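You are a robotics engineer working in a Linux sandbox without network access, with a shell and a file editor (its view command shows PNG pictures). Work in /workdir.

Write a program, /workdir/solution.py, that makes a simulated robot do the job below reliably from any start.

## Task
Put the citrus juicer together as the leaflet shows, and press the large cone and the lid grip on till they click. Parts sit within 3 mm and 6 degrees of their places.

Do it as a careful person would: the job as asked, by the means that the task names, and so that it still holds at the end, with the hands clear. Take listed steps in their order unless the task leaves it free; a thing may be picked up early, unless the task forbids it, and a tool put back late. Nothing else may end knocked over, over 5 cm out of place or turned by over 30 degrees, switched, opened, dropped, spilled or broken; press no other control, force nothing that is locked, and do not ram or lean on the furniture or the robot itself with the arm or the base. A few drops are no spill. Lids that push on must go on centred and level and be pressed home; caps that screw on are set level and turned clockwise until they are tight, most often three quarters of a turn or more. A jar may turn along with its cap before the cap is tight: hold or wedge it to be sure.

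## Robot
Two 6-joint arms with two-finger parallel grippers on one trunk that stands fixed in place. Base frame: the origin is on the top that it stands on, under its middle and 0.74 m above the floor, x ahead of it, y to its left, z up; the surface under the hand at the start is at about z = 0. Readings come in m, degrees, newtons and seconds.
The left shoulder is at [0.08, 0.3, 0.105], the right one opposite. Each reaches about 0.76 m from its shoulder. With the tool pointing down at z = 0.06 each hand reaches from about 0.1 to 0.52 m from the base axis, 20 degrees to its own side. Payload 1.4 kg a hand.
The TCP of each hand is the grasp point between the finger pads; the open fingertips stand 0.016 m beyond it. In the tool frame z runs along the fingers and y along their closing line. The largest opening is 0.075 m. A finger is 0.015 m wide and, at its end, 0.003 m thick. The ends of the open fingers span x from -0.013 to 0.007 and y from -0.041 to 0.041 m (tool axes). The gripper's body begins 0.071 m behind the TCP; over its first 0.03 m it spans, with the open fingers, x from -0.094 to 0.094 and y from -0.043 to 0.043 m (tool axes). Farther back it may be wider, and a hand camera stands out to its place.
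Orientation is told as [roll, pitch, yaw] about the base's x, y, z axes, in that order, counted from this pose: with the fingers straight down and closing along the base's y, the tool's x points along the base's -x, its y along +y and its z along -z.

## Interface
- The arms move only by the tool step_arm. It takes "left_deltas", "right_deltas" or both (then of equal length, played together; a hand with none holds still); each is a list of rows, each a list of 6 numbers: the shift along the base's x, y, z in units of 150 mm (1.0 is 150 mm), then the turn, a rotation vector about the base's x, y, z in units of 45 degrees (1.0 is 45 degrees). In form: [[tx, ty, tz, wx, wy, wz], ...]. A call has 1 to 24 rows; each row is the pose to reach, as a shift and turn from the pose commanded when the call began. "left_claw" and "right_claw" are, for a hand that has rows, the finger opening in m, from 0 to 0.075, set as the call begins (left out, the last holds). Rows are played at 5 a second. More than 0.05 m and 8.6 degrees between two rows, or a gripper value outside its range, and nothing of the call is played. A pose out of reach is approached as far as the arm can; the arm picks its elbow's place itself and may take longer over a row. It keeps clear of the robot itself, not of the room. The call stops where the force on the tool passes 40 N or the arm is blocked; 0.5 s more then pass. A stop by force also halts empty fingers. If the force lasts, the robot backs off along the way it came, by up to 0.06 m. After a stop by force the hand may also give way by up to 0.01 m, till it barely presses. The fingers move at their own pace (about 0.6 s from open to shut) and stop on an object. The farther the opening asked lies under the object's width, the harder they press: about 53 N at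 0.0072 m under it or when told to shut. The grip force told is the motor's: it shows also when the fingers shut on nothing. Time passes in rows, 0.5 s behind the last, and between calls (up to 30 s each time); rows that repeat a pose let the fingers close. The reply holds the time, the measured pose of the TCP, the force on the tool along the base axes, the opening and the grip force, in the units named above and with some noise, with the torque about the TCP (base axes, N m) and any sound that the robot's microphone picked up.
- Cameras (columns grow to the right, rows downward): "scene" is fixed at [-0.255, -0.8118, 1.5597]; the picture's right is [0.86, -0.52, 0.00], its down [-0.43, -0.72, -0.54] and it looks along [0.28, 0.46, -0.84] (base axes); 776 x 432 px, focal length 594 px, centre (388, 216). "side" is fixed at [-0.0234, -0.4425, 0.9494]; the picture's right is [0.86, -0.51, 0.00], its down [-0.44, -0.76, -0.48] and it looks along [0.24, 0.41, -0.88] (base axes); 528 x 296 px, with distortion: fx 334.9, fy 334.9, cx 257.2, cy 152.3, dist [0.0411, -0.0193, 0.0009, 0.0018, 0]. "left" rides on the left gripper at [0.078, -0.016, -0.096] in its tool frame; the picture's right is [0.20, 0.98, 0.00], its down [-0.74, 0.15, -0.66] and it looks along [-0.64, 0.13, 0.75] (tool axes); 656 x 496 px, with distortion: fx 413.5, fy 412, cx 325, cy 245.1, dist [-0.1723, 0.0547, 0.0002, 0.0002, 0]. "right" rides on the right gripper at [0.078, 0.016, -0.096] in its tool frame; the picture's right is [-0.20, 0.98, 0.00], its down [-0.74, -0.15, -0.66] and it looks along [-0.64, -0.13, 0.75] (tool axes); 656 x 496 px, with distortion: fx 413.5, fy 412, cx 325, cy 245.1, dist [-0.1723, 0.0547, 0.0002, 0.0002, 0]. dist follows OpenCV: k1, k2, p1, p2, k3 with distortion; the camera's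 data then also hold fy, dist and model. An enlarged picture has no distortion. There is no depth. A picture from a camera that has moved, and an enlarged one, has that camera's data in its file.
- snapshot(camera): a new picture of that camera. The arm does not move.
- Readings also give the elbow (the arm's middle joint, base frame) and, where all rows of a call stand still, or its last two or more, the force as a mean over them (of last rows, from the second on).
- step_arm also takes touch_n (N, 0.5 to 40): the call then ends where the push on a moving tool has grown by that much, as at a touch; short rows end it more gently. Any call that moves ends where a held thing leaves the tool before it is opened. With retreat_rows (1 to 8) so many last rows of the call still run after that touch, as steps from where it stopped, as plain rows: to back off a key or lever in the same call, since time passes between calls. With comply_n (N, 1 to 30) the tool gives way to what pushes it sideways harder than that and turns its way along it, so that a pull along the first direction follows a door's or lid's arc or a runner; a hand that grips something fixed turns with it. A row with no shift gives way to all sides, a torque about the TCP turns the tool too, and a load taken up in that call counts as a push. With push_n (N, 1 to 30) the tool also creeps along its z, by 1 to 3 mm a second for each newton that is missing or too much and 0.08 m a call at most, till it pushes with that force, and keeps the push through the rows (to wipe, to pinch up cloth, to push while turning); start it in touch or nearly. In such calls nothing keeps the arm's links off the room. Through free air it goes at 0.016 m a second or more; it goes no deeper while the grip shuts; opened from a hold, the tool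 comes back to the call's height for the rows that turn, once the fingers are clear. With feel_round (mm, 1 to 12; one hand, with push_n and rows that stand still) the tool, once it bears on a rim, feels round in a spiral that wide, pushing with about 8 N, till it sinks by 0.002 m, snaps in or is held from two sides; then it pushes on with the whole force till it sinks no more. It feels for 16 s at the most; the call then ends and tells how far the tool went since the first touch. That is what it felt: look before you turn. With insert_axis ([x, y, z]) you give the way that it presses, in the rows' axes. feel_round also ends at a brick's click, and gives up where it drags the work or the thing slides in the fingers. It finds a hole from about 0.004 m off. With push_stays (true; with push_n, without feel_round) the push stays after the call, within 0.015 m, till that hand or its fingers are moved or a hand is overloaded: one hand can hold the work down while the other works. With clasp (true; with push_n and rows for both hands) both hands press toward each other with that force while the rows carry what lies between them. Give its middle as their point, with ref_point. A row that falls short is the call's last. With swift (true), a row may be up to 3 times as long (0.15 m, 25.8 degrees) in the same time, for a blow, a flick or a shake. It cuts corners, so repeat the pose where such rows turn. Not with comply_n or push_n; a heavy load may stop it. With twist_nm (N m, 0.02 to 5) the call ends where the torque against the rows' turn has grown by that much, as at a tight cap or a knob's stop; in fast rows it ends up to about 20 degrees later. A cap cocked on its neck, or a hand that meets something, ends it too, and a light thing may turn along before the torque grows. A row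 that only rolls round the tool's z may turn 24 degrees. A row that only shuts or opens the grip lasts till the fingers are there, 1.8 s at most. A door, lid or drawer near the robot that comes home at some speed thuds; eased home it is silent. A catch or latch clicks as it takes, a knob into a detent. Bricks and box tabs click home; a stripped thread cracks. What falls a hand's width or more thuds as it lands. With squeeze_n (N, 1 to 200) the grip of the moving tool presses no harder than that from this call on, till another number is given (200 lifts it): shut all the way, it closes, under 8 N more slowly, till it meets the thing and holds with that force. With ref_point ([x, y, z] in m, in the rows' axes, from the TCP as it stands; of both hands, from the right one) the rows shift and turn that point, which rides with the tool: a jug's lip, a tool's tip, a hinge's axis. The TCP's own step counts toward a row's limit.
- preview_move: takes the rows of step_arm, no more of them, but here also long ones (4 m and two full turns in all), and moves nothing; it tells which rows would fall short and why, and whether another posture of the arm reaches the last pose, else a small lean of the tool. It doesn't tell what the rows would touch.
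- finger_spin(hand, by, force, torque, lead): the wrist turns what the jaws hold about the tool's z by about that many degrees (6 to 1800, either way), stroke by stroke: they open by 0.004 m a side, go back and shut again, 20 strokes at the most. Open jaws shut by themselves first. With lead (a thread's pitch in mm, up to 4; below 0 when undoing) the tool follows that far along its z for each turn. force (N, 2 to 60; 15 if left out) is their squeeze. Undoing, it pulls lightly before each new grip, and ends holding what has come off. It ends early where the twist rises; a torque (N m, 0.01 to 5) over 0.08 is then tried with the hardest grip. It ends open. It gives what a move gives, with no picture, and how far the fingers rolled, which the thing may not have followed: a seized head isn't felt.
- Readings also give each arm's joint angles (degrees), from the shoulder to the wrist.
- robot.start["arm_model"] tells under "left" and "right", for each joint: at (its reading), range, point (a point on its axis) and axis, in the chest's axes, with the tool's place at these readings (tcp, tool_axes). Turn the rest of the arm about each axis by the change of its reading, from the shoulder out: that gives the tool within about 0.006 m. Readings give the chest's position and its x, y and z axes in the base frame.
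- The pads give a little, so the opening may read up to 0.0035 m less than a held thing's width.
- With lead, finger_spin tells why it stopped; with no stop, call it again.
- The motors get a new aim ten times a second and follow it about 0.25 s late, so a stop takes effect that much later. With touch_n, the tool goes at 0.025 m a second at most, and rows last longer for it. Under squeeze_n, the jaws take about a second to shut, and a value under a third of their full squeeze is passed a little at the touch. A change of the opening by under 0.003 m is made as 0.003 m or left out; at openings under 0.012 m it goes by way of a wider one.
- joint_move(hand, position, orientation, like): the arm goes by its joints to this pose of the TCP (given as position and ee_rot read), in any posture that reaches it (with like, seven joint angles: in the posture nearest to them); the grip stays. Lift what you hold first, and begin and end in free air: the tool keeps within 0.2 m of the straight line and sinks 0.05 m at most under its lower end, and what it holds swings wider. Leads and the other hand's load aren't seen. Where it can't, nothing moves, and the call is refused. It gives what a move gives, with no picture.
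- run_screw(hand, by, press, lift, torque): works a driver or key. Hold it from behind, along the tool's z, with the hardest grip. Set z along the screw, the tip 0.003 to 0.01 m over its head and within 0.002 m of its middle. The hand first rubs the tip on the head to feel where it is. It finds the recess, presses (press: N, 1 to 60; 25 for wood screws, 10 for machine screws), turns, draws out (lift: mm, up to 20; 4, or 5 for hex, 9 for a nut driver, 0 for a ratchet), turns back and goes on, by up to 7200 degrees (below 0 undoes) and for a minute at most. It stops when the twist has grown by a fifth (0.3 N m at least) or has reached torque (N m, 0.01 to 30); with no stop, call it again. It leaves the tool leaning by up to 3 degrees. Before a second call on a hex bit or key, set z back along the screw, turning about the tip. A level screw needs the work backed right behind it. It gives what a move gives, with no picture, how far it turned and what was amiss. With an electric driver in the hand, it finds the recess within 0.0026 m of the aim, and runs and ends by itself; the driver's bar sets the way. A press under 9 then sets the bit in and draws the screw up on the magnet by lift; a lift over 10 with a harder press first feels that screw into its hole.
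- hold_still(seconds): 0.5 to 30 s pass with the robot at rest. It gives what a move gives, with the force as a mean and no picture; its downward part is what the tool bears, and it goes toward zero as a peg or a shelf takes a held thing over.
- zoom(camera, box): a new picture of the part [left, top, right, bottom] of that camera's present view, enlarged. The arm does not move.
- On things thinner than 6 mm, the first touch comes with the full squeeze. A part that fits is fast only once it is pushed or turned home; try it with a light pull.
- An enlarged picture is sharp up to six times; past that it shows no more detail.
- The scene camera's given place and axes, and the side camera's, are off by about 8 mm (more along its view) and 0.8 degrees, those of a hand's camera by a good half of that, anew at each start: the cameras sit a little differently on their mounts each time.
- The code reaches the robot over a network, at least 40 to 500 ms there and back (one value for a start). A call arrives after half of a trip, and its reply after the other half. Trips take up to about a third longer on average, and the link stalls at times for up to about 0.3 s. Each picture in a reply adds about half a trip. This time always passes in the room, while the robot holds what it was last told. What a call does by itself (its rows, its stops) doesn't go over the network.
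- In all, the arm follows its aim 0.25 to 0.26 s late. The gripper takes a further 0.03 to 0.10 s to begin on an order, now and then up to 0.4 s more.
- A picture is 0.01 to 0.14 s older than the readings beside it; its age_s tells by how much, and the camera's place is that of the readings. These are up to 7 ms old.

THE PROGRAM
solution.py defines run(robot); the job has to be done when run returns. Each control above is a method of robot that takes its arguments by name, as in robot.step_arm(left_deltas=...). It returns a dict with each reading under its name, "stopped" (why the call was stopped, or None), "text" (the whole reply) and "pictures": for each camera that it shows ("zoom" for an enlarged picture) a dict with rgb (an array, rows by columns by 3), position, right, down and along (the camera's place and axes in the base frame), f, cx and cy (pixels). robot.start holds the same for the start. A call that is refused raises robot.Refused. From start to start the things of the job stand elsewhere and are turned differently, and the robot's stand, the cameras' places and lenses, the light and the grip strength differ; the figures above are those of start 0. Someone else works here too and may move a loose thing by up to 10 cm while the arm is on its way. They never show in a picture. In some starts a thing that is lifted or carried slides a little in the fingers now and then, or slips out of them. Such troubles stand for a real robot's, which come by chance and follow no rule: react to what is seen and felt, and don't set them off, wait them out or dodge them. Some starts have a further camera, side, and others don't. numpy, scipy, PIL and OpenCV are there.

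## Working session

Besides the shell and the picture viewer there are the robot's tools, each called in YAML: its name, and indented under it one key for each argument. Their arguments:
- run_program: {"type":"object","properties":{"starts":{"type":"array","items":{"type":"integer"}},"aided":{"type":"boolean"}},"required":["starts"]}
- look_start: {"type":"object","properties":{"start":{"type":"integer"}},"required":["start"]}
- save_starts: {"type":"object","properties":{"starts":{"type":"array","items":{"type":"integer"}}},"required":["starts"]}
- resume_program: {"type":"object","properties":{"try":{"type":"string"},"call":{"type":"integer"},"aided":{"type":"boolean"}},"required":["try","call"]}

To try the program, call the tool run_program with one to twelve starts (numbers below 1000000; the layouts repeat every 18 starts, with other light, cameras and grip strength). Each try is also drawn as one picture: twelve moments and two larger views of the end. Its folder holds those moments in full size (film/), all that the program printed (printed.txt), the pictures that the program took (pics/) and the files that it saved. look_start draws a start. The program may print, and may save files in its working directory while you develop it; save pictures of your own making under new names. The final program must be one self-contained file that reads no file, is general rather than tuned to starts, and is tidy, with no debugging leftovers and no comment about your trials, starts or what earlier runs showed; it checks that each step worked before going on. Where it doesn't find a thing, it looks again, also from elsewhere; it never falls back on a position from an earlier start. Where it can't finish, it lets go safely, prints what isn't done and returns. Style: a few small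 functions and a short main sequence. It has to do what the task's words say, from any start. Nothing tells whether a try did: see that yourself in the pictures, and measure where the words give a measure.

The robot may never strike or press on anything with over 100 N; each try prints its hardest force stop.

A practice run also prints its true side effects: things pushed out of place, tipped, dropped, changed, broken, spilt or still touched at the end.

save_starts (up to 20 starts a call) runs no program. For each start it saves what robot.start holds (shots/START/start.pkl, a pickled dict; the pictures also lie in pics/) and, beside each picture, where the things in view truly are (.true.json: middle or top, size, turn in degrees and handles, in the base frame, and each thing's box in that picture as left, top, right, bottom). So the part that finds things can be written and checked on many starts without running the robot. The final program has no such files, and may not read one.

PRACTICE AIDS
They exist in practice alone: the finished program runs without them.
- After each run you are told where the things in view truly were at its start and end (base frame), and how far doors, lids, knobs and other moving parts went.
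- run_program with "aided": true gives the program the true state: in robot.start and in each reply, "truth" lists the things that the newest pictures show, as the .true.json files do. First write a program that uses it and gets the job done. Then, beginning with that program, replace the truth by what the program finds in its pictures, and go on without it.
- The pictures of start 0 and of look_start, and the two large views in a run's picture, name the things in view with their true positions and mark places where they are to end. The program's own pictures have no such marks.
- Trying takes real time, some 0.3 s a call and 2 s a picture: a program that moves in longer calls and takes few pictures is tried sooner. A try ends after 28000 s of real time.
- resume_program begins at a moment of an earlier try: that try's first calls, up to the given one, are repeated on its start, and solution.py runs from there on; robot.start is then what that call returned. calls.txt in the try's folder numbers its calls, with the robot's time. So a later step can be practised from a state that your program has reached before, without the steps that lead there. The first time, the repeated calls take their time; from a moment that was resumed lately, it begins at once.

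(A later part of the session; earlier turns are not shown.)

```bash
cd /workdir; cat src/a_*.py src/b_*.py
```

```text
"""Put the citrus juicer together with two arms.

Every part is found by fitting its outline to the pictures of the hand cameras. One Kalman filter
holds the parts' poses and the errors of the arms' readings. One arm carries each part to the
juicer while the other watches from the side; the part is lined up by both cameras, lowered by
touch, and checked before the next one is fetched.
"""
import itertools
from collections import namedtuple

import cv2
import numpy as np
from numpy.linalg import inv, norm
from scipy.linalg import block_diag
from scipy.spatial import ConvexHull
from scipy.spatial.transform import Rotation

X, Y, Z = np.eye(3)
DEG = np.pi / 180
RANDOM = np.random.default_rng(0)


class Setback(Exception):
    """A step did not work out."""


# ---------------------------------------------------------------- geometry

def unit(v):
    return v / np.maximum(norm(v, axis=-1, keepdims=True), 1e-12)


def skew(v):
    return np.cross(np.eye(3), np.asarray(v)[..., None, :])


def pose(turn=(0, 0, 0), shift=(0, 0, 0)):
    """4 x 4 poses from rotation vectors and shifts."""
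    turn, shift = np.broadcast_arrays(np.asarray(turn, float), shift)
    k, angle = skew(unit(turn)), norm(turn, axis=-1)[..., None, None]
    at = np.zeros(turn.shape[:-1] + (4, 4))
    at[..., :3, :3] = np.eye(3) + np.sin(angle) * k + (1 - np.cos(angle)) * k @ k
    at[..., :3, 3], at[..., 3, 3] = shift, 1
    return at


def framed(axes, origin):
    """The pose with these three axes."""
    return pose(Rotation.from_matrix(np.transpose(axes)).as_rotvec(), origin)


def raised(at, height):
    return pose(shift=np.multiply.outer(height, Z)) @ at


def apply(at, points):
    return points @ at[:3, :3].T + at[:3, 3]


def change(before, after):
    """Shifts and rotation vectors that lead from poses to poses."""
    turn = after[..., :3, :3] @ before[..., :3, :3].swapaxes(-1, -2)
    turn = Rotation.from_matrix(turn.reshape(-1, 3, 3)).as_rotvec().reshape(turn.shape[:-1])
    return np.concatenate([after[..., :3, 3] - before[..., :3, 3], turn], -1)


def changed(at, step, centre=None):
    """The pose after shifts and turns about a point, by default its origin."""
    centre = at[:3, 3] if centre is None else centre
    return pose(step[..., 3:], centre + step[..., :3]) @ pose(shift=-centre) @ at


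def adjoint(at):
    """Maps a small shift and turn in a frame's own axes to the world's axes and origin."""
    turn = at[:3, :3]
    return np.block([[turn, skew(at[:3, 3]) @ turn], [np.zeros((3, 3)), turn]])


def angle_between(a, b):
    return np.arctan2(norm(np.cross(a, b)), a @ b)


def turn_between(a, b):
    return unit(np.cross(a, b)) * angle_between(a, b)


def pointing(bearing, tilt):
    """Tool poses whose fingers lean by tilt from straight down toward a bearing."""
    return pose(np.multiply.outer(bearing, Z)) @ pose(np.multiply.outer(np.pi - tilt, Y))


def grid(*values):
    """All combinations of the values, one array for each."""
    return [a.ravel() for a in np.meshgrid(*values, indexing='ij')]


class Solid:
    """The convex hull of some corners."""

    def __init__(self, corners):
        hull = ConvexHull(corners)
        self.corners, self.planes = corners[hull.vertices], np.unique(hull.equations.round(6), axis=0)
        shares = np.array([(i, j, 4 - i - j) for i in range(5) for j in range(5 - i)]) / 4
        self.skin = np.unique((shares @ corners[hull.simplices]).reshape(-1, 3).round(4), axis=0)

    def gaps(self, points):
        return (points @ self.planes[:, :3].T + self.planes[:, 3]).max(-1)

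    def hides(self, points, eye):
        near, far = (p @ self.planes[:, :3].T + self.planes[:, 3] - .001 for p in (points, eye))
        cut = near / np.where(near == far, 1e-9, near - far)
        enter = np.where(near > 0, np.where(far < 0, cut, 2), 0).max(-1)
        return enter < np.where((far > 0) & (near <= 0), cut, 1).min(-1)


def box(*spans):
    return Solid(np.column_stack(grid(*spans)) / 1000)


class Shape:
    """A solid of revolution. outline: (radius, height, weight of that ring as an edge) in mm, from
    the bottom outward, up and inward again. lines: further edges, as (weight, chain of points).
    sure: the least share of its edges that a picture of it shows. tube: its lines are this thick."""

    def __init__(self, outline, lines=(), sure=.5, clear=False, smooth=True, tube=0, tint=None):
        outline = np.array(outline, float)
        self.rz, self.weights = outline[:, :2] / 1000, outline[:, 2]
        self.sure, self.clear, self.smooth, self.tube, self.keyed = sure, clear, smooth, tube / 1000, bool(lines)
        self.radius, self.height = self.rz.max(0)
        self.size, self.tint = max(self.radius, self.height / 2), tint
        self.grain = np.clip(self.radius / 16, .0015, .003)
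        self.normals = unit(np.diff(self.rz, axis=0)[:, ::-1] * [1, -1])
        chains = [(weight, np.array(chain) / 1000) for weight, chain in lines]
        self.lines = [(weight, a, b) for weight, chain in chains for a, b in zip(chain, chain[1:])]
        self.skin = self.surface()
        ways = np.vstack([self.ring(1, z, 12, 0)[:, :3] for z in (-3, 0, 3)])
        self.hull = Solid(self.skin[(self.skin @ ways.T).argmax(0)])
        self.envelope = np.vstack([self.ring(norm(self.skin[:, :2], axis=1).max() + .008, z, 12, 0)[:, :3]
                                   for z in (-.008, self.height + .008)])

    def surface(self):
        """Points all over the shape."""
        rz = np.vstack([np.linspace(a, b, int(norm(b - a) / .008) + 2)[:-1]
                        for a, b in zip(self.rz, self.rz[1:])])
        rings = [self.ring(r, z, int(r * 700) + 6, 0)[:, :3] for r, z in rz]
        lines = [np.linspace(a, b, 5) + way * self.tube / 2 for _, a, b in self.lines for way in (X, Y, Z, -Y, -Z)]
        return np.vstack(lines if self.tube else rings + lines[::5])

    @staticmethod
    def ring(r, z, count, weight):
        a = np.linspace(0, 2 * np.pi, count, endpoint=False)
        c, s, one = np.cos(a), np.sin(a), np.ones(count)
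        return np.c_[r * c, r * s, z * one, -s, c, 0 * one, weight * one]

    def edges(self, eye):
        """Points, directions and weights of the edges for an eye, all in the shape's frame."""
        gap = self.size / 14
        found = [self.ring(r, z, int(np.clip(2 * np.pi * r / gap, 30, 80)), weight)
                 for (r, z), weight in zip(self.rz, self.weights) if weight]
        for weight, a, b in self.straight_edges(eye):
            count = max(int(norm(b - a) / gap + .8), 2)
            along = (np.arange(count)[:, None] + .5) / count
            found.append(np.c_[a + along * (b - a), np.tile(np.r_[unit(b - a), weight], (count, 1))])
        found = np.vstack(found)
        if not self.clear:
            found = found[~self.hides(found[:, :3], eye)]
        return found[:, :3], found[:, 3:6], found[:, 6]

    def straight_edges(self, eye):
        """Its lines, and those along which its outer faces turn away from the eye."""
        if self.tube:
            return [(weight, *(np.array([a, b]) + side * self.tube * unit(np.cross(b - a, eye - a))))
                    for weight, a, b in self.lines for side in (.5, -.5)]
        lines = list(self.lines)
        for a, b, (nr, nz) in zip(self.rz, self.rz[1:], self.normals):
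            c = (nr * a[0] - nz * (eye[2] - a[1])) / max(nr * np.hypot(*eye[:2]), 1e-9)
            if self.smooth and nr > .1 and abs(c) < 1:
                for t in np.arctan2(eye[1], eye[0]) + np.array([1, -1]) * np.arccos(c):
                    lines.append((1, *(np.array([r * np.cos(t), r * np.sin(t), z]) for r, z in (a, b))))
        return lines

    def hides(self, points, eye):
        """Which of the points lie behind the solid."""
        ray = unit(eye - points)
        p = points + ray * .0012 + unit(points * [1, 1, 0]) * 5e-5
        (r0, z0), (r1, z1) = self.rz[:-1].T, self.rz[1:].T
        z1 = np.where(z1 == z0, z0 + 1e-6, z1)
        slope = (r1 - r0) / (z1 - z0)
        r, dr = r0 + slope * (p[:, 2:] - z0), slope * ray[:, 2:]
        a = (ray[:, :2] ** 2).sum(1)[:, None] - dr * dr
        b = (ray[:, :2] * p[:, :2]).sum(1)[:, None] - r * dr
        c = (p[:, :2] ** 2).sum(1)[:, None] - r * r
        hidden = np.zeros(len(p), bool)
        with np.errstate(invalid='ignore', divide='ignore'):
            for sign in (1, -1):
                t = (-b + sign * np.sqrt(b * b - a * c)) / a
                z = p[:, 2:] + t * ray[:, 2:]
                hidden |= ((t > 0) & ((z - z0) * (z - z1) <= 0)).any(1)
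        return hidden

    def middle(self, at):
        return apply(at, Z * self.height / 2)

    def sample(self, at):
        """Some sixty points of its skin."""
        return apply(at, self.skin[::len(self.skin) // 60 + 1])

    def resting(self, tilt, bearing=0.):
        """The pose in which it lies on the table, tilted toward a bearing, with its middle over the origin."""
        at = pose(Z * bearing) @ pose(Y * tilt)
        return pose(shift=-np.r_[self.middle(at)[:2], apply(at, self.skin)[:, 2].min()]) @ at

    def tilts(self):
        """The tilts other than upright at which it can lie."""
        hull = ConvexHull(np.vstack([self.rz, self.rz * [-1, 1]]))
        centre, found = np.array([0, self.skin[:, 2].mean()]), []
        for (a, b), (nr, nz, _) in zip(hull.points[hull.simplices], hull.equations):
            if nr > -1e-6 and nz > -.99 and -.1 < (centre - a) @ (b - a) / norm(b - a) ** 2 < 1.1 and norm(b - a) > .009:
                found.append(np.arctan2(abs(nr), -nz))
        return found


# ---------------------------------------------------------------- the parts and the hand (mm)

def hexagon(across, z):
    corners = np.arange(30, 391, 60) * DEG
    return np.c_[np.cos(corners), np.sin(corners), np.ones(7)] * [across / 3 ** .5, across / 3 ** .5, z]


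BASE = Shape([(0, 0, 0), (73, 0, 0), (73.6, 3, 1), (74.4, 10, 1), (75, 19, 0), (68.7, 55.3, 1),
              (12.7, 55.3, 1), (12.7, 73.4, 0), (11.5, 75, .5), (0, 75, 0)])
SOCKET = Shape([(0, 0, 0), (12.7, 0, 1), (12.7, 18.1, .3), (11.5, 19.7, .5), (0, 19.7, 0)],
               lines=[(2, hexagon(13, 19.7))], sure=.35)
SHAFT = Shape([(0, 0, 0), (6, 3, 0), (6, 105, 0), (4, 108, 0), (0, 108, 0)], smooth=False,
              lines=[(1, pair) for pair in zip(hexagon(12, 3)[:6], hexagon(12, 105))]
              + [(1, hexagon(8, 108)), (1, hexagon(12, 105))])
HOLDER = Shape([(0, 0, 0), (10.5, 0, 1), (10.5, 25, 1), (7.5, 25, 0), (7.5, 0, 0)])
JUG = Shape([(14.4, 0, .3), (66.1, 0, 1), (76.5, 84.5, 1), (74.1, 84.5, 1), (63.6, 3.8, 1),
             (17.2, 3.8, .5), (17.2, 53.6, 1), (14.4, 53.6, .5)], sure=.3, clear=True)
HANDLE = Shape([(0, 0, 0), (60, 84, 0)], clear=True, tube=11, sure=.3,
               lines=[(1, [(77, 0, 71), (98, 0, 71), (108, 0, 60), (103, 0, 32), (92, 0, 23), (71, 0, 23)])])
COLLAR = Shape([(0, 0, 0), (22.5, 0, 1), (22.5, 12.8, 1), (7.85, 12.8, 1), (7.85, 8.3, 1)])
STRAINER = Shape([(7.6, 0, 0), (61.4, 0, 1), (72, 14, 0), (72, 20.4, 0), (79.5, 20.4, 1), (79.5, 40, 1),
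                  (76.5, 40, 1), (76.5, 26.4, .5), (68.9, 25, 0), (68.9, 13, .5), (59, 2.8, 0),
                  (7.6, 2.8, 1), (7.6, 0, 0)])
DISC = Shape([(0, 0, 0), (54, 0, 1), (54, 2.4, 1), (16, 2.6, .5), (16, 16.5, 1), (7.7, 16.5, 1), (7.7, 0, 0)])
SMALL_CONE = Shape([(0, 0, 0), (27.5, 0, 1), (27.5, 2.5, 1), (21.5, 2.5, .3), (21.4, 11.5, 0), (19, 24.4, 0),
                    (10.7, 39.6, 0), (3.3, 46.2, 0), (0, 46.2, 0)])
LARGE_CONE = Shape([(0, 0, 0), (29.5, 0, 1), (29.5, 11.2, .3), (25.8, 27.7, 0), (15.5, 47.3, 0),
                    (2.8, 58.4, 0), (0, 58.4, 0)])
LID = Shape([(80.5, 0, 0), (83.5, .3, 1), (83.5, 10.1, 1), (76.4, 12.9, .5), (66.2, 40.5, .5), (40, 57.6, .5),
             (15.1, 58.5, 0), (15.1, 60.8, 1), (6.7, 60.8, .5), (6.7, 74, 1), (0, 74, 0)], sure=.4, clear=True)
GRIP = Shape([(0, 0, 0), (12.1, 0, 1), (12.1, 7, 0), (13.2, 7, .5), (16.6, 11.7, 1), (16.6, 21.8, 1),
              (0, 21.8, 0)])

# pinch: radius, height and width of the place where it is held. host: the part that it goes onto.
# entry, seat: heights of its foot over the base's foot where it meets its host and where it ends.
Design = namedtuple('Design', 'name shape pinch host entry seat click')
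STEPS = [Design('drive shaft', SHAFT, (0, .085, .012), 'socket', .075, .055, False),
         Design('jug', JUG, (0, .043, .0344), 'drive shaft', .163, .0553, False),
         Design('collar', COLLAR, (0, .009, .045), 'drive shaft', .1565, .1022, False),
         Design('strainer', STRAINER, (.078, .035, .003), 'drive shaft', .163, .1194, False),
         Design('pulp disc', DISC, (0, .0116, .032), 'drive shaft', .163, .1222, False),
         Design('small cone', SMALL_CONE, (0, .0115, .043), 'drive shaft', .163, .1387, False),
         Design('large cone', LARGE_CONE, (0, .009, .059), 'small cone', .185, .1412, True),
         Design('lid', LID, (0, .07, .0134), 'strainer', .2, .153, False),
         Design('lid grip', GRIP, (0, .017, .0332), 'lid', .227, .214, True)]

FINGER_EDGE = np.array([(6.5, 18.3, -38), (6.2, 7.55, -11.7), (5.9, 2.8, 15.7), (5.5, .2, 16), (-5.4, .2, 15.9),
                        (-18.2, .2, 1.5), (-50, 2.2, -35)])
OPEN_FINGERS = Shape([(0, -20, 0), (20, 0, 0)], clear=True, smooth=False,
                     lines=[(1, (FINGER_EDGE + [0, 37.5, 0]) * [1, side, 1]) for side in (1, -1)])
FINGER = np.array([(6, 0, 16), (6, 3, 16), (-6, 0, 16), (-6, 3, 16), (9, 26, -52), (-50, 15, -38),
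                   (9, 0, -71), (9, 27, -71), (-82, 0, -71), (-82, 27, -71)]) / 1000
FINGERS = [Solid(FINGER * [1, side, 1]) for side in (1, -1)]
HAND = [box((-94, 10), (-50, 50), (-101, -66)), box((-80, -8), (-35, 35), (-140, -100)),
        box((-125, 0), (-50, 50), (-280, -135))]
CAMERA = box((-15, 15), (-15, 15), (-22, 6))
LINK = box((-32, 32), (-32, 32), (-32, 32))
POST = Shape([(0, 0, 0), (50, 0, 0), (30, 100, 0), (30, 500, 0)])
PAD = .011
WIDEST = .075
```

```bash
cd /workdir; cat src/c_*.py src/d_*.py
```

```text
# ---------------------------------------------------------------- fitting shapes to pictures

Edges = namedtuple('Edges', 'points uv normal weight pull')
Fit = namedtuple('Fit', 'score at cov')


class View:
    """A pinhole camera, the things that may stand in its way, and perhaps its picture."""

    def __init__(self, at, f, centre, size, rgb=None):
        self.at, self.f, self.centre, self.size, self.rgb = at, f, np.array(centre), np.array(size), rgb
        self.blockers, self.maps = [], {}
        if rgb is not None:
            self.smooth = cv2.GaussianBlur(rgb.astype(np.float32), (0, 0), 1.)

    def project(self, points):
        local = apply(inv(self.at), points)
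        return self.centre + self.f * local[..., :2] / np.maximum(local[..., 2:], .001)

    def depth(self, point):
        return (point - self.at[:3, 3]) @ self.at[:3, 2]

    def along(self, shape, at, across, deep):
        """Covariance of a pose that is known within across, but within deep along the line of sight."""
        ray = unit(shape.middle(at) - self.at[:3, 3])
        return loose(across, 6 * DEG) + block_diag(np.outer(ray, ray) * deep ** 2, np.zeros((3, 3)))

    def frames(self, points, margin=0.):
        """Which points lie within the picture, or within a margin of it."""
        slack = margin * self.f / np.maximum(self.depth(points), .1)[:, None]
        return (abs(self.project(points) - self.size / 2) < self.size / 2 - 4 + slack).all(1)

    def shows(self, points):
        free = self.frames(points)
        for solid, at in self.blockers:
            back = inv(at)
            free[free] = ~solid.hides(apply(back, points[free]), apply(back, self.at[:3, 3]))
        return free

    def sample(self, uv):
        return cv2.remap(self.smooth, uv.astype(np.float32), None, cv2.INTER_LINEAR,
                         borderMode=cv2.BORDER_REPLICATE)

    def edges(self, shape, at):
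        """The edges of a shape that the view shows. pull: how far each moves along its normal
        for a shift and a turn of the shape about its middle."""
        points, ways, weights = shape.edges(apply(inv(at), self.at[:3, 3]))
        points, ways = apply(at, points), ways @ at[:3, :3].T
        free = self.shows(points)
        points, ways, weights = points[free], ways[free], weights[free]
        uv = self.project(points)
        tangent = (self.project(points + 1e-5 * ways) - uv) / 1e-5
        normal = unit(tangent[:, ::-1] * [1, -1])
        pull = np.stack([((self.project(points + 1e-5 * e) - uv) * normal).sum(1) / 1e-5 for e in (X, Y, Z)], 1)
        weights = weights * np.minimum(1, 2 * norm(tangent, axis=1) / norm(pull, axis=1))
        return Edges(points, uv, normal, weights, np.c_[pull, np.cross(points - shape.middle(at), pull)])

    def edge_maps(self, scale):
        """For twelve directions, where the picture, shrunk by scale, has an edge across that direction."""
        if scale not in self.maps:
            small = cv2.resize(self.smooth, None, fx=scale, fy=scale, interpolation=cv2.INTER_AREA)
            gx, gy = (cv2.Sobel(small, cv2.CV_32F, i, 1 - i) / 8 for i in (1, 0))
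            total = (gx * gx + gy * gy).sum(2)
            strength = total / (total + (small.mean(2) + 20) / 16)
            shares = [((gx * np.cos(a) + gy * np.sin(a)) ** 2).sum(2) / (total + 1e-6) for a in np.arange(12) * 15 * DEG]
            self.maps[scale] = np.pad([cv2.GaussianBlur(np.float32(share ** 8 * strength), (0, 0), 1.)
                                       for share in shares], ((0, 0), (1, 1), (1, 1)), constant_values=.05)
        return self.maps[scale]

    def matches(self, shape, at, shifts):
        """Roughly how well the shape's edges match the picture at each shift from a pose."""
        edges, depth = self.edges(shape, at), self.depth(shape.middle(at))
        if edges.weight.sum() < 10 or depth < .05:
            return np.zeros(len(shifts))
        scale = min(1., 2 ** (np.round(2 * np.log2(depth / (self.f * shape.grain))) / 2))
        maps, every = self.edge_maps(scale), slice(None, None, len(edges.uv) // 120 + 1)
        uv = (self.project(edges.points[every] + shifts[:, None]) + .5) * scale + 1
        u, v = np.clip(uv, 0, np.array(maps.shape[:0:-1]) - 1).astype(int).transpose(2, 0, 1)
        way = np.round(np.arctan2(*edges.normal[every].T[::-1]) / (15 * DEG)).astype(int) % 12
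        return maps[way, v, u] @ edges.weight[every] / edges.weight[every].sum()

    def tinted(self, shape, points):
        """How near the picture's colour at these points is to the shape's, from 0 to 1."""
        if shape.tint is None:
            return np.ones(points.shape[:-1])
        levels = np.log(self.sample(self.project(points)) + 8)
        return np.exp(-.5 * (((levels[..., :2] - levels[..., 1:] - shape.tint[0]) / shape.tint[1]) ** 2).sum(-1) ** 2)


def edge_peaks(view, uv, normal, reach, count):
    """Offsets along the normals and strengths (0 to 1) of the picture's edges near each pixel."""
    offsets = np.arange(-reach - 2, reach + 3.)
    tangent = normal[:, ::-1] * [1, -1]
    line = uv[:, None] + offsets[:, None] * normal[:, None]
    strips = np.stack([view.sample(line + k * tangent[:, None]) for k in (-3, -1, 1, 3)])
    level = np.sqrt(strips.mean((0, 3))[:, 1:-1] + 20) / 12
    rise = norm((strips[:, :, 2:] - strips[:, :, :-2]).mean(0), axis=2) / 2 / level
    drift = norm((strips[2:] - strips[:2]).mean(0)[:, 1:-1], axis=2) / 4 / level
    left, mid, right = rise[:, :-2], rise[:, 1:-1], rise[:, 2:]
    peak = (mid >= left) & (mid > right) & (mid > 2 * drift[:, 1:-1])
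    where = offsets[2:-2] + .5 * (left - right) / np.minimum(left - 2 * mid + right, -1e-6)
    strength = peak * (mid ** 2 / (mid ** 2 + 4) + .02 * np.log1p(mid)) / 1.08
    best = np.argsort(-strength, axis=1)[:, :count]
    return np.take_along_axis(where, best, 1), np.take_along_axis(strength, best, 1)


def agreement(moves, where, strength, width):
    """For trial moves of the edge points: the support by the best edge of the picture, and its offset."""
    support = strength * np.exp(-.5 * ((where - moves[..., None]) / width) ** 2)
    best = support.argmax(-1)[..., None]
    return support.max(-1), np.take_along_axis(np.broadcast_to(where, support.shape), best, -1)[..., 0]


def fit(view, shape, guess, doubt):
    """Fit a shape's edges to a view, from a guess with this covariance of shift and turn.
    The score is the share of the edges that were found."""
    root = np.linalg.cholesky(doubt)
    at, done, fine = guess, np.zeros(6), max(.8, view.f / 2500)
    for trials, scale in ((120, 1), (40, .3), (1, 0), (1, 0)):
        _, uv, normal, weight, pull = view.edges(shape, at)
        if weight.sum() < 10:
            return Fit(0, guess, doubt)
        pull = pull @ root
        play = np.percentile(norm(pull, axis=1), 80) * scale
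        where, strength = edge_peaks(view, uv, normal, int(np.clip(2.5 * play, 4, 90)), 8 if scale else 3)
        steps = RANDOM.normal(size=(trials, 6)) * scale * (np.arange(trials) > 0)[:, None]
        for width in np.geomspace(max(play / 3, 1.5 * fine), fine, 7):
            support, offset = agreement(steps @ pull.T, where, strength, width)
            w = support * weight / (3 * width) ** 2
            info = (w[:, None] * pull.T) @ pull + np.eye(6)
            steps = np.linalg.solve(info, ((w * offset) @ pull - done)[..., None])[..., 0]
        score = agreement(steps @ pull.T, where, strength, 1.3 * fine)[0] @ weight / weight.sum()
        best = np.argmax(score - .004 * ((steps + done) ** 2).sum(1))
        at, done = changed(at, root @ steps[best], shape.middle(at)), done + steps[best]
    return Fit(score[best], at, root @ inv(info[best]) @ root.T)


def peaks(scores, places, apart, count):
    """The indices of the best scores whose places lie well apart."""
    scores, found = scores.copy(), []
    while len(found) < count and scores.max() > 0:
        found.append(scores.argmax())
        scores[norm(places - places[found[-1]], axis=1) < apart] = 0
    return found


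def likely_shifts(view, shape, guess, reach):
    """Three poses, shifted across the view by up to reach, at which the shape's edges match best."""
    steps = np.arange(-reach, reach, 1.2 * shape.grain)
    shifts = np.column_stack(grid(steps, steps)) @ view.at[:3, :2].T
    return [pose(shift=shifts[i]) @ guess for i in peaks(view.matches(shape, guess, shifts), shifts, .008, 3)]


def loose(shift, turn):
    """Covariance of a pose that is known this well."""
    return np.diag(np.r_[[shift] * 3, [turn] * 3] ** 2)


def best_fit(fits):
    return max(fits, key=lambda found: found.score)


# ---------------------------------------------------------------- what is known

class Belief:
    """A Kalman filter over the errors of all poses. An owner's sway is the Jacobian of its pose."""

    def __init__(self):
        self.cov, self.owners = np.zeros((0, 0)), []

    def enrol(self, owner, spread):
        owner.slots = len(self.cov) + np.arange(len(spread))
        self.cov = block_diag(self.cov, np.diag(np.square(spread)))
        self.owners.append(owner)

    def widen(self, slots, spread, keep=1.):
        self.cov[slots] *= keep
        self.cov[:, slots] *= keep
        self.cov[slots, slots] += np.square(spread)

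    def surprise(self, jacobian, miss, noise):
        return miss @ np.linalg.solve(jacobian @ self.cov @ jacobian.T + noise, miss)

    def update(self, jacobian, miss, noise):
        total = jacobian @ self.cov @ jacobian.T + noise
        gain = np.linalg.solve(total, jacobian @ self.cov).T
        self.cov -= gain @ total @ gain.T
        self.cov = (self.cov + self.cov.T) / 2
        for owner in self.owners:
            owner.correct(gain[owner.slots] @ miss)


class Placed:
    """Something whose pose is known relative to its carrier: an arm, a part, or None for the table."""

    def __init__(self, belief, spread, carrier=None, local=None):
        self.belief, self.carrier, self.local = belief, carrier, local
        belief.enrol(self, spread)

    def place(self):
        return self.carrier.place() @ self.local if self.carrier else self.local

    def sway(self):
        sway = self.carrier.sway() if self.carrier else np.zeros((6, len(self.belief.cov)))
        sway[:, self.slots] += adjoint(self.place())
        return sway

    def correct(self, step):
        if self.local is not None:
            self.local = self.local @ pose(step[3:], step[:3])

    def put(self, at):
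        self.local = inv(self.carrier.place()) @ at if self.carrier else at


class Part(Placed):
    """A shape, and what is known of its pose."""

    def __init__(self, belief, name, shape, design=None, carrier=None, local=None):
        super().__init__(belief, np.full(6, 2e-4), carrier, local)
        self.name, self.shape, self.design = name, shape, design

    @property
    def known(self):
        return self.local is not None and (not isinstance(self.carrier, Part) or self.carrier.known)

    def middle(self):
        return self.shape.middle(self.place())

    def sample(self):
        return self.shape.sample(self.place())

    def forget(self):
        self.carrier = self.local = None

    def unsettle(self, shift, turn, keep=1.):
        self.belief.widen(self.slots, [shift] * 3 + [turn] * 3, keep)

    def hand_to(self, carrier):
        """From now on it moves with another carrier."""
        at, before = self.place(), self.sway()
        self.carrier = carrier
        self.put(at)
        transfer = np.eye(len(self.belief.cov))
        transfer[self.slots] += adjoint(inv(at)) @ (before - self.sway())
        self.belief.cov = transfer @ self.belief.cov @ transfer.T

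    def lies_at(self, height, give, level=None):
        """Tell the belief how high its lowest point is, within give, and that it is upright within level."""
        at = self.place()
        jacobian = (adjoint(pose(shift=-at[:3, 3])) @ self.sway())[2:5]
        miss = np.r_[height - apply(at, self.shape.skin)[:, 2].min(), turn_between(at[:3, 2], Z)[:2]]
        self.belief.update(jacobian, miss, np.diag([give, level or 99, level or 99]) ** 2)


def camera_pose(picture):
    return framed([picture[axis] for axis in ('right', 'down', 'along')], picture['position'])


class Eye(Placed):
    """A camera, on an arm or fixed in the room."""

    def __init__(self, cell, name, arm=None):
        super().__init__(cell.belief, np.array([.008, .008, .012, .014, .014, .014]) * (.57 if arm else 1), arm)
        self.cell, self.name, self.lens = cell, name, cell.robot.start['pictures'][name]
        self.size = np.array(self.lens['rgb'].shape[1::-1])
        self.put(camera_pose(self.lens))
        self.as_read = self.local

    def picture(self, points=None):
        """A picture without distortion, enlarged to these points."""
        low, high = np.zeros(2), self.size
        if points is not None:
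            local = apply(inv(self.place()), points)
            ray = np.clip(local[:, :2] / np.maximum(local[:, 2:], .01), -1, 1)
            r2, (k1, k2) = (ray ** 2).sum(1, keepdims=True), self.lens.get('dist', (0, 0))[:2]
            uv = ray * (1 + k1 * r2 + k2 * r2 ** 2) * self.lens['f'] + [self.lens['cx'], self.lens['cy']]
            half = self.size / 2 * np.clip((np.ptp(uv, axis=0) / self.size).max(), 1 / 6, 1)
            centre = np.clip((uv.min(0) + uv.max(0)) / 2, half, self.size - half)
            low, high = centre - half, centre + half
        shot = self.cell.call('zoom', camera=self.name, box=[int(v) for v in (*low, *high)])['pictures']['zoom']
        if self.carrier:
            self.carrier.note(camera_pose(shot) @ inv(self.as_read), self.carrier.joints)
        return View(self.place(), shot['f'], (shot['cx'] - .5, shot['cy'] - .5), shot['rgb'].shape[1::-1], shot['rgb'])

    def aim(self, view, part):
        """Bring a view's pose and blockers up to date for a look at a part."""
        view.at, view.blockers = self.place(), self.cell.blockers(self, part)

    def jacobian(self, part):
        """How the errors shift and turn a part as this camera sees it."""
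        return adjoint(pose(shift=-part.middle())) @ (part.sway() - self.sway())

    def doubt(self, part):
        jacobian = self.jacobian(part)
        return jacobian @ self.belief.cov @ jacobian.T

    def surround(self, part, margin):
        """Points around all the room that a part may take up."""
        margin += 2.5 * np.sqrt(np.diag(self.doubt(part))[:3].max())
        ways = np.vstack([np.eye(3), -np.eye(3)]) * margin
        return (apply(part.place(), part.shape.hull.corners)[:, None] + ways).reshape(-1, 3)

    def look(self, *parts, reach=0.):
        """Measure parts in one close picture, seeking them within reach of where they are expected.
        Tells whether it shows the last of them."""
        view = self.picture(np.vstack([self.surround(part, .004 + reach / 2) for part in parts]))
        return [self.measure(view, part, reach) for part in parts][-1]

    def measure(self, view, part, reach=0.):
        self.aim(view, part)
        shape, guess, doubt = part.shape, part.place(), 3 * self.doubt(part) + loose(.001, DEG)
        spread = np.sqrt(np.diag(doubt)[:3].max())
        found = fit(view, shape, guess, doubt)
        if spread > .008 or (reach and found.score < shape.sure + .15):
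            guesses = likely_shifts(view, shape, guess, min(max(reach, 1.5 * spread), .1))
            found = best_fit([found] + [fit(view, shape, at, view.along(shape, at, .006, spread)) for at in guesses])
        return self.absorb(part, found)

    def absorb(self, part, found):
        """Let a fit correct the belief, if it is good enough to be the part."""
        if found.score < part.shape.sure:
            return False
        middle = part.shape.middle(found.at)
        miss = np.r_[middle - part.middle(), change(part.place(), found.at)[3:]]
        ray = middle - self.place()[:3, 3]
        noise = found.cov + loose(2.5e-4, .4 * DEG) + block_diag(np.outer(ray, ray) * .007 ** 2, np.zeros((3, 3)))
        if not part.shape.keyed:
            noise[3:, 3:] += np.outer(found.at[:3, 2], found.at[:3, 2])
        if self.belief.surprise(self.jacobian(part), miss, noise) > 20:
            part.unsettle(norm(miss[:3]), norm(miss[3:]))
        self.belief.update(self.jacobian(part), miss, noise)
        return True

    def find_turn(self, part, period):
        """Find how a part is turned about its axis."""
        view = self.picture(apply(part.place(), part.shape.envelope))
        self.aim(view, part)
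        doubt, axis = 3 * self.doubt(part) + loose(.001, DEG), part.place()[:3, 2]
        doubt[3:, 3:] += np.outer(axis, axis) * (5 * DEG) ** 2
        found = best_fit(fit(view, part.shape, part.place() @ pose(Z * turn), doubt)
                         for turn in np.arange(0, period, 10 * DEG))
        if found.score >= part.shape.sure:
            part.local = part.local @ pose(Z * change(np.eye(4), inv(part.place()) @ found.at)[5])
            self.belief.widen(part.slots[5:], .2, 0)
        return self.absorb(part, found)
```

```bash
cd /workdir; cat src/e_*.py src/f_*.py
```

```text
# ---------------------------------------------------------------- the arms

JOINTS = [0, 1, 3, 4, 5, 6]
FRICTION = np.array([.33, .8, .75, .7, .6, .55]) * DEG
STIFFNESS = np.array([80, 80, 80, 10, 10, 10])
SLACK = np.array([.12, .12, .15, .25, .25, .25]) * DEG
ELBOW_STRAIGHT = 20 * DEG


class Chain:
    """The kinematics of an arm as its readings have them."""

    def __init__(self, start, side):
        model, chest = start['arm_model'][side], framed(start['chest axes'], start['chest position'])
        self.zero, self.limits = np.radians(model['at'])[JOINTS], np.radians(model['range'])[JOINTS]
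        self.limits[2, 0] = ELBOW_STRAIGHT
        self.points = apply(chest, np.array(model['point'])[JOINTS])
        self.axes = unit(np.array(model['axis'])[JOINTS]) @ chest[:3, :3].T
        self.tool = chest @ framed(model['tool_axes'], model['tcp'])
        self.screws = np.zeros((6, 4, 4))
        self.screws[:, :3, :3], self.screws[:, :3, 3] = skew(self.axes), np.cross(self.points, self.axes)

    def forward(self, joints):
        """Tool poses, joint axes and joint places."""
        angles = (joints - self.zero)[..., None, None]
        links = np.eye(4) + np.sin(angles) * self.screws + (1 - np.cos(angles)) * (self.screws @ self.screws)
        for i in range(1, 6):
            links[..., i, :, :] = links[..., i - 1, :, :] @ links[..., i, :, :]
        axes, points = ((links[..., :3, :3] @ v[..., None])[..., 0] for v in (self.axes, self.points))
        return links[..., 5, :, :] @ self.tool, axes, points + links[..., :3, 3]

    def solve(self, goals, seed=None):
        """Joint angles for tool poses, and how far they are from their limits (-1: out of reach)."""
        joints = np.tile(self.zero if seed is None else seed, goals.shape[:-2] + (1,))
        if seed is None:
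            wrist = goals[..., :3, 3] - .16 * goals[..., :3, 2] - self.points[0]
            joints[..., 0] = np.arctan2(wrist[..., 1], wrist[..., 0]) * self.axes[0, 2]
        for _ in range(16):
            at, axes, points = self.forward(joints)
            miss = change(at, goals) * [1, 1, 1, .2, .2, .2]
            if abs(miss).max() < 2e-5:
                break
            pull = np.concatenate([np.cross(axes, at[..., None, :3, 3] - points), .2 * axes], -1)
            step = np.linalg.solve(pull @ pull.swapaxes(-1, -2) + 1e-5 * np.eye(6), pull @ miss[..., None])[..., 0]
            step /= np.maximum(1, 2 * abs(step).max(-1, keepdims=True))
            joints = np.clip(joints + step, *self.limits.T)
        room = np.minimum(joints - self.limits[:, 0], self.limits[:, 1] - joints).min(-1)
        return joints, np.where(norm(miss, axis=-1) < .001, room, -1)


class Arm:
    """An arm. Its true pose is its reading with the errors of its stand and of its joints."""

    def __init__(self, cell, side):
        self.cell, self.side, self.chain = cell, side, Chain(cell.robot.start, side)
        self.shoulder, self.joints, self.load = self.chain.points[0], self.chain.zero, None
        self.stand, self.offsets, self.slack = np.eye(4), np.zeros(6), np.zeros(6)
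        cell.belief.enrol(self, np.r_[[.004] * 3, [.01] * 3, [.012] * 3, [.04] * 3, SLACK])
        self.read(cell.robot.start)
        self.aimed, self.eye = self.joints, Eye(cell, side, self)
        self.fingers = Part(cell.belief, 'fingers', OPEN_FINGERS, carrier=self, local=np.eye(4))

    def read(self, reply):
        turn = Rotation.from_euler('xyz', reply[self.side + '_ee_rot'], degrees=True).as_rotvec()
        at = pose(turn, reply[self.side + '_position']) @ pointing(0, 0)
        self.note(at, np.radians(reply[self.side + '_joint angles'])[JOINTS])
        self.opening = reply[self.side + '_grip_width']

    def note(self, at, joints):
        """Take in a new reading of the tool's pose. The joints' slack changes as they move."""
        joints = self.chain.solve(at, joints)[0]
        keep = np.exp(-max(norm(joints - self.joints) - .002, 0) / .4)
        self.cell.belief.widen(self.slots[12:], SLACK * np.sqrt(1 - keep ** 2), keep)
        self.joints, self.slack = joints, self.slack * keep

    def posture(self, joints):
        """True tool pose, joint axes and joint places for these readings."""
        at, axes, points = self.chain.forward(joints + self.offsets + self.slack)
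        return self.stand @ at, axes @ self.stand[:3, :3].T, apply(self.stand, points)

    def place(self):
        return self.posture(self.joints)[0]

    def solve(self, goals, near=False):
        """Readings that bring the tool truly to these poses, and their room to the limits."""
        error = self.offsets + self.slack
        joints, room = self.chain.solve(inv(self.stand) @ goals, self.joints + error if near else None)
        return joints - error, room - abs(error[2])

    def sway(self):
        _, axes, points = self.posture(self.joints)
        turns = np.c_[np.cross(points, axes), axes].T
        sway = np.zeros((6, len(self.cell.belief.cov)))
        sway[:, self.slots] = np.hstack([adjoint(pose(shift=self.shoulder)), turns, turns])
        return sway

    def correct(self, step):
        self.stand = changed(self.stand, step[:6], self.shoulder)
        self.offsets, self.slack = self.offsets + step[6:12], self.slack + step[12:]

    def bearing(self, point):
        return np.arctan2(*(point - self.shoulder)[1::-1])

    def solids(self, opening):
        """Fingers, hand and camera, each with its pose in the tool's frame."""
        fingers = [(finger, pose(shift=Y * side * opening / 2)) for finger, side in zip(FINGERS, (1, -1))]
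        return fingers + [(solid, np.eye(4)) for solid in HAND] + [(CAMERA, self.eye.local)]

    def body(self):
        """The solids of the hand and the links, each with its pose."""
        tool, _, pivots = self.posture(self.joints)
        links = [Solid(np.vstack([a + LINK.corners, b + LINK.corners])) for a, b in zip(pivots, pivots[1:4])]
        return [(solid, tool @ at) for solid, at in self.solids(self.opening)] + [(link, np.eye(4)) for link in links]

    def command(self, aims, opening=None, **options):
        """Send the joints' aims, one for each row."""
        aims = np.clip(aims, *(self.chain.limits + [DEG / 2, -DEG / 2]).T)
        if opening is not None:
            options[self.side + '_claw'] = float(np.clip(opening, 0, WIDEST))
        for rows in np.array_split(aims, (len(aims) + 23) // 24):
            poses = self.chain.forward(np.vstack([self.aimed, rows]))[0]
            deltas = change(poses[0], poses[1:]) / np.repeat([.15, 45 * DEG], 3)
            reply = self.cell.call('step_arm', **{self.side + '_deltas': deltas.tolist()}, **options)
            stop = reply['stopped'] or ('out of reach' in reply['text'] and 'a pose is out of reach')
            self.aimed = self.joints if stop else rows[-1]
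            if self.load and self.opening < .6 * self.load.design.pinch[2] - .001:
                part, self.load = self.load, None
                part.forget()
                raise Setback(f'the {part.name} slipped out')
            if stop:
                raise Setback(stop)

    def play(self, path, opening=None, **options):
        """Follow a path of readings, each joint aimed past it by what its friction holds back."""
        lead, aims = self.aimed - self.joints, []
        low, high = np.clip(lead, -1.4 * FRICTION, -FRICTION), np.clip(lead, FRICTION, 1.4 * FRICTION)
        for step, joints in zip(np.diff([self.joints, *path], axis=0), path):
            lead = np.clip(lead + 10 * step, low, high)
            aims.append(joints + lead)
        self.command(self.ramp(aims[0])[:-1] + aims, opening, **options)

    def ramp(self, aim):
        """Small steps from the last aim to another."""
        return list(np.linspace(self.aimed, aim, int(abs(aim - self.aimed).max() / (4 * DEG)) + 2)[1:])

    def trace(self, poses, **options):
        path, room = self.solve(poses, near=True)
        if room[-1] < -.5:
            raise Setback('a pose is out of reach')
        self.play(path, **options)

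    def glide(self, goal, stride=.012, **options):
        """Move the tool in a straight line."""
        step = change(self.place(), goal)
        count = int(max(norm(step[:3]) / stride, norm(step[3:]) / (3 * DEG))) + 2
        self.trace(changed(self.place(), np.outer(np.arange(1, count + 1) / count, step)), **options)

    def settle(self, goal, within):
        """Glide to a pose, and take out what friction leaves across by the two finest joints."""
        for _ in range(7):
            tool, axes, points = self.posture(self.joints)
            miss = change(tool, goal)
            if norm(miss[:2]) > .004 or abs(miss[2]) > 2 * within or norm(miss[3:]) > 1.5 * DEG:
                self.glide(goal, .008)
            elif norm(miss[:2]) > within:
                pull = np.cross(axes, tool[:3, 3] - points)[:, :2] * np.c_[[.4, 0, 0, 1, .3, 0]]
                step = pull @ np.linalg.solve(pull.T @ pull + .0002 * np.eye(2), miss[:2]) * [.4, 0, 0, 1, .3, 0]
                self.play(self.joints + np.outer([.5, 1], step))
            else:
                break

    def relax(self):
        self.command(self.ramp(self.joints) + [self.joints])

    def grip(self, opening, **options):
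        """Rest where the arm is, and move the fingers."""
        self.command(self.ramp(self.joints) + [self.joints] * 5, opening, **options)

    def bear_down(self, tool, force):
        """Push the pads straight down from a tool pose, by the give of the joints."""
        joints = self.solve(tool, near=True)[0]
        _, axes, points = self.posture(joints)
        torques = np.cross(axes, apply(tool, PAD * Z) - points) @ (-force * Z)
        aim = joints + torques / STIFFNESS + np.clip(torques / STIFFNESS, -FRICTION, FRICTION)
        self.command(np.linspace(self.aimed, aim, 5)[[1, 2, 3, 4, 4]])


# ---------------------------------------------------------------- the cell, and planning in it

BOARD = .008
PERCHES = np.radians([(0, -15, 80, 80, 90, 0), (0, 2, 72, 62, 90, 0)])


class Cell:
    """The robot and the parts."""

    def __init__(self, robot):
        self.robot, self.belief = robot, Belief()
        self.arms, self.scene = [Arm(self, 'left'), Arm(self, 'right')], Eye(self, 'scene')
        self.base = Part(self.belief, 'motor base', BASE)
        self.steps = [Part(self.belief, design.name, design.shape, design) for design in STEPS]
        self.shaft, self.jug = self.steps[:2]
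        self.socket = Part(self.belief, 'socket', SOCKET, carrier=self.base, local=raised(np.eye(4), .0553))
        self.handle = Part(self.belief, 'handle', HANDLE, carrier=self.jug)
        self.holder = Part(self.belief, 'holder', HOLDER)
        self.parts = [self.base, *self.steps, self.socket, self.handle, self.holder]
        self.stack, self.clicks = [self.base], 0

    def call(self, control, **arguments):
        try:
            reply = getattr(self.robot, control)(**arguments)
        except self.robot.Refused as refusal:
            raise Setback(str(refusal)) from None
        self.clicks += 'click' in reply.get('heard', '')
        if control != 'zoom':
            for arm in self.arms:
                arm.read(reply)
        return reply

    def other(self, arm):
        return self.arms[arm is self.arms[0]]

    def host(self, part):
        return next(p for p in self.parts if p.name == part.design.host)

    def blockers(self, eye, part, own=True):
        """The arms and parts that may hide a part from a camera."""
        if part and part.shape is OPEN_FINGERS:
            return []
        arms = [solid for arm in self.arms for solid in arm.body()[:3 * own if arm.eye is eye else None]]
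        return arms + [(p.shape, p.place()) for p in [self.base, *self.steps, self.holder]
                       if p.known and p is not part and not p.shape.clear
                       and not (part is self.socket and p is self.base)]


class Room:
    """The free room for an arm. Parts that it works on may come closer; so may a load's foot."""

    def __init__(self, arm, close=(), absent=(), alone=False):
        cell, self.arm = arm.cell, arm
        known = [p for p in cell.parts if p.known]
        carried = [p for p in known if arm in (p.carrier, getattr(p.carrier, 'carrier', None))]
        self.load = [(p.shape.hull, inv(arm.place()) @ p.place()) for p in carried if p not in absent]
        clouds = [(apply(p.place(), p.shape.skin), .01 * (p in close)) for p in known
                  if p not in carried and p not in absent]
        post = np.mean([a.shoulder for a in cell.arms], 0) * [0, 1, 0] - .03 * X
        clouds.append((apply(pose(shift=post), POST.skin), 0))
        if not alone:
            other = cell.other(arm)
            clouds += [(apply(at, solid.skin), -.015) for solid, at in other.body()]
        self.points = np.vstack([points for points, _ in clouds])
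        self.spare = np.concatenate([np.full(len(points), spare) for points, spare in clouds])
        self.front = max([p.middle()[0] + p.shape.radius for p in known if p not in carried] + [.48])

    def clearance(self, joints, opening, floor=BOARD):
        """The least gap between the arm and anything else. floor: how low the fingers may come."""
        tool, _, pivots = self.arm.posture(joints)
        near = norm(self.points - apply(tool, -.08 * Z), axis=1) < .26
        own = np.vstack([np.linspace(pivots[0] * [1, 1, 0], pivots[0] + .05 * Z, 6), np.linspace(*pivots[1:3], 10)])
        points, spare = np.vstack([self.points[near], own]), np.r_[self.spare[near], [-.046] * 6, [-.038] * 10]
        gaps = []
        for i, (solid, at) in enumerate(self.arm.solids(opening) + self.load):
            corners = apply(tool @ at, solid.corners)
            gaps += [(solid.gaps(apply(inv(tool @ at), points)) + spare).min(),
                     corners[:, 2].min() - (floor if i < 2 else BOARD),
                     (self.front + .03 + .35 * corners[:, 2] - corners[:, 0]).min()]
        for a, b in zip(pivots[1:3], pivots[2:4]):
            along = np.clip((self.points - a) @ (b - a) / norm(b - a) ** 2, 0, 1)
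            gaps.append((norm(self.points - a - along[:, None] * (b - a), axis=1) + self.spare).min() - .035)
        return min(gaps)


def sweep(arm, start, end):
    """A gentle path in the joints from one posture to another."""
    poses = arm.chain.forward(np.linspace(start, end, 11))[0]
    steps = change(poses[:-1], poses[1:])
    count = int(16 * max(norm(steps[:, :3], axis=1).max() / .04, norm(steps[:, 3:], axis=1).max() / (6 * DEG))) + 3
    return start + np.outer(1 - np.cos(np.pi * np.arange(1, count + 1) / count), end - start) / 2


def travel(arm, goal, opening=None):
    """Go to a posture by the first way that is free: directly or by raised postures."""
    room, start = Room(arm), arm.joints
    width = max(arm.opening, opening or 0)
    wanted = min(.025, room.clearance(start, width), room.clearance(goal, width)) - .002
    ways = [[], [np.r_[start[0], goal[1:]]], [np.r_[goal[0], start[1:]]]]
    for headings in ([(start[0] + goal[0]) / 2], [start[0]], [goal[0]], [start[0], goal[0]]):
        ways += [[np.r_[heading, perch[1:]] for heading in headings] for perch in PERCHES]
    best, best_gap = None, -np.inf
    for way in ways:
        stops = [start, *way, goal]
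        path = np.vstack([sweep(arm, a, b) for a, b in zip(stops, stops[1:])])
        gap = min(room.clearance(joints, width) for joints in path)
        if gap > best_gap + .002:
            best, best_gap = path, gap
        if gap >= wanted:
            break
    if best_gap < min(wanted, .005):
        raise Setback('no way is free')
    arm.play(best, opening)


def park(arm):
    goal = np.r_[np.sign(arm.shoulder[1]) * arm.chain.axes[0, 2] * 20 * DEG, PERCHES[0, 1:]]
    if norm(arm.joints - goal) > .15:
        travel(arm, goal, None if arm.load else WIDEST)


def viewpoint(arm, points, part=None, slope=45 * DEG, distance=.28, aside=0., clear=.03, alone=False):
    """The posture from which the camera best shows these points, near the wished slope, distance
    and bearing of its look, and how far it falls short of that."""
    target, room, eye = points.mean(0), Room(arm, alone=alone), arm.eye
    sight = unit(eye.local[:3, 2] - .33 * eye.local[:3, 1])
    turn, tilt, length = grid(np.arange(-60, 61, 15) * DEG, np.arange(-20, 66, 10) * DEG,
                              distance * np.array([.65, .8, 1, 1.2, 1.45, 1.75]))
    tools = pointing(arm.bearing(target) + turn, tilt)
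    tools[:, :3, 3] = target - (tools[:, :3, :3] @ (eye.local[:3, 3] + np.outer(length, sight))[..., None])[..., 0]
    joints, leeway = arm.solve(tools)
    cost = abs(np.arcsin(-tools[:, 2, :3] @ sight) - slope) + abs(np.log(length / distance)) + .5 * abs(turn - aside)
    blockers, best, best_cost = arm.cell.blockers(eye, part, own=False), None, np.inf
    for i in np.argsort(cost):
        if cost[i] < best_cost and leeway[i] > 5 * DEG and room.clearance(joints[i], WIDEST, .05) > clear:
            view = View(tools[i] @ eye.local, .87 * eye.lens['f'], eye.size / 2, eye.size)
            view.blockers = [(solid, tools[i] @ at) for solid, at in arm.solids(WIDEST)[:3]] + blockers
            total = cost[i] + 2 * (1 - view.shows(points).mean())
            if total < best_cost:
                best, best_cost = joints[i], total
    return best_cost, best


def view_from(arm, points, part=None, **wishes):
    """Go where the camera shows these points. Tells whether there is such a place."""
    joints = viewpoint(arm, points, part, **wishes)[1]
    if joints is not None:
        travel(arm, joints, WIDEST)
    return joints is not None


def inspect(cell, part, **wishes):
    """Bring the hand camera that can see a part best to it, and return that camera."""
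    arm = min(cell.arms, key=lambda arm: viewpoint(arm, part.sample(), part, alone=True, **wishes)[0])
    park(cell.other(arm))
    view_from(arm, part.sample(), part, **wishes)
    return arm.eye


LEANS = np.arange(-180, 180, 5) * DEG


def span(part):
    """How wide the fingers open to take a part."""
    return min(part.design.pinch[2] + .02, WIDEST)


def grasps(part, spins):
    """Tool poses in a part's frame: for each side and lean, at each spin about its axis."""
    radius, height, _ = part.design.pinch
    side, lean, spin = grid([1, -1] if radius else [0], LEANS, spins)
    pads = pose(np.outer(spin, Z)) @ pose(shift=np.outer(side * radius, Y) + height * Z)
    return (pads @ pointing(0, lean) @ pose(shift=-PAD * Z)).reshape(-1, len(spins), 4, 4)


def ratings(room, part, at, rise, spins):
    """For each side and lean: how well the arm holds the part at this pose and rise above it
    (0: not at all, 1: easily), and the best tool pose."""
    arm, tools = room.arm, at @ grasps(part, spins)
    floor = apply(at, part.shape.skin)[:, 2].min() - .012
    rating = np.zeros(tools.shape[:2])
    tried = np.argwhere((tools[..., 2, 2] < -.15) & (abs(tools[..., 2, 1]) < .45))
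    joints, leeway = arm.solve(raised(tools[tuple(tried.T)][:, None], np.array([0, rise])))
    ease = np.minimum(leeway.min(1) / (15 * DEG), 1) - .06 * norm(joints[:, 0, 4:] - [np.pi / 2, 0], axis=1) \
        - .1 * joints[:, 0, 1].clip(0) ** 2 - .35 * np.arccos(-tools[tuple(tried.T)][:, 2, 2]) ** 2
    for k in np.argsort(-ease):
        if ease[k] > max(rating[tried[k, 0]].max(), .1):
            gap = min(room.clearance(q, span(part), floor) for q in joints[k])
            rating[tuple(tried[k])] = max(min(ease[k], ease[k] * gap / .012), 0)
    return rating.max(1), tools[np.arange(len(tools)), rating.argmax(1)]
```

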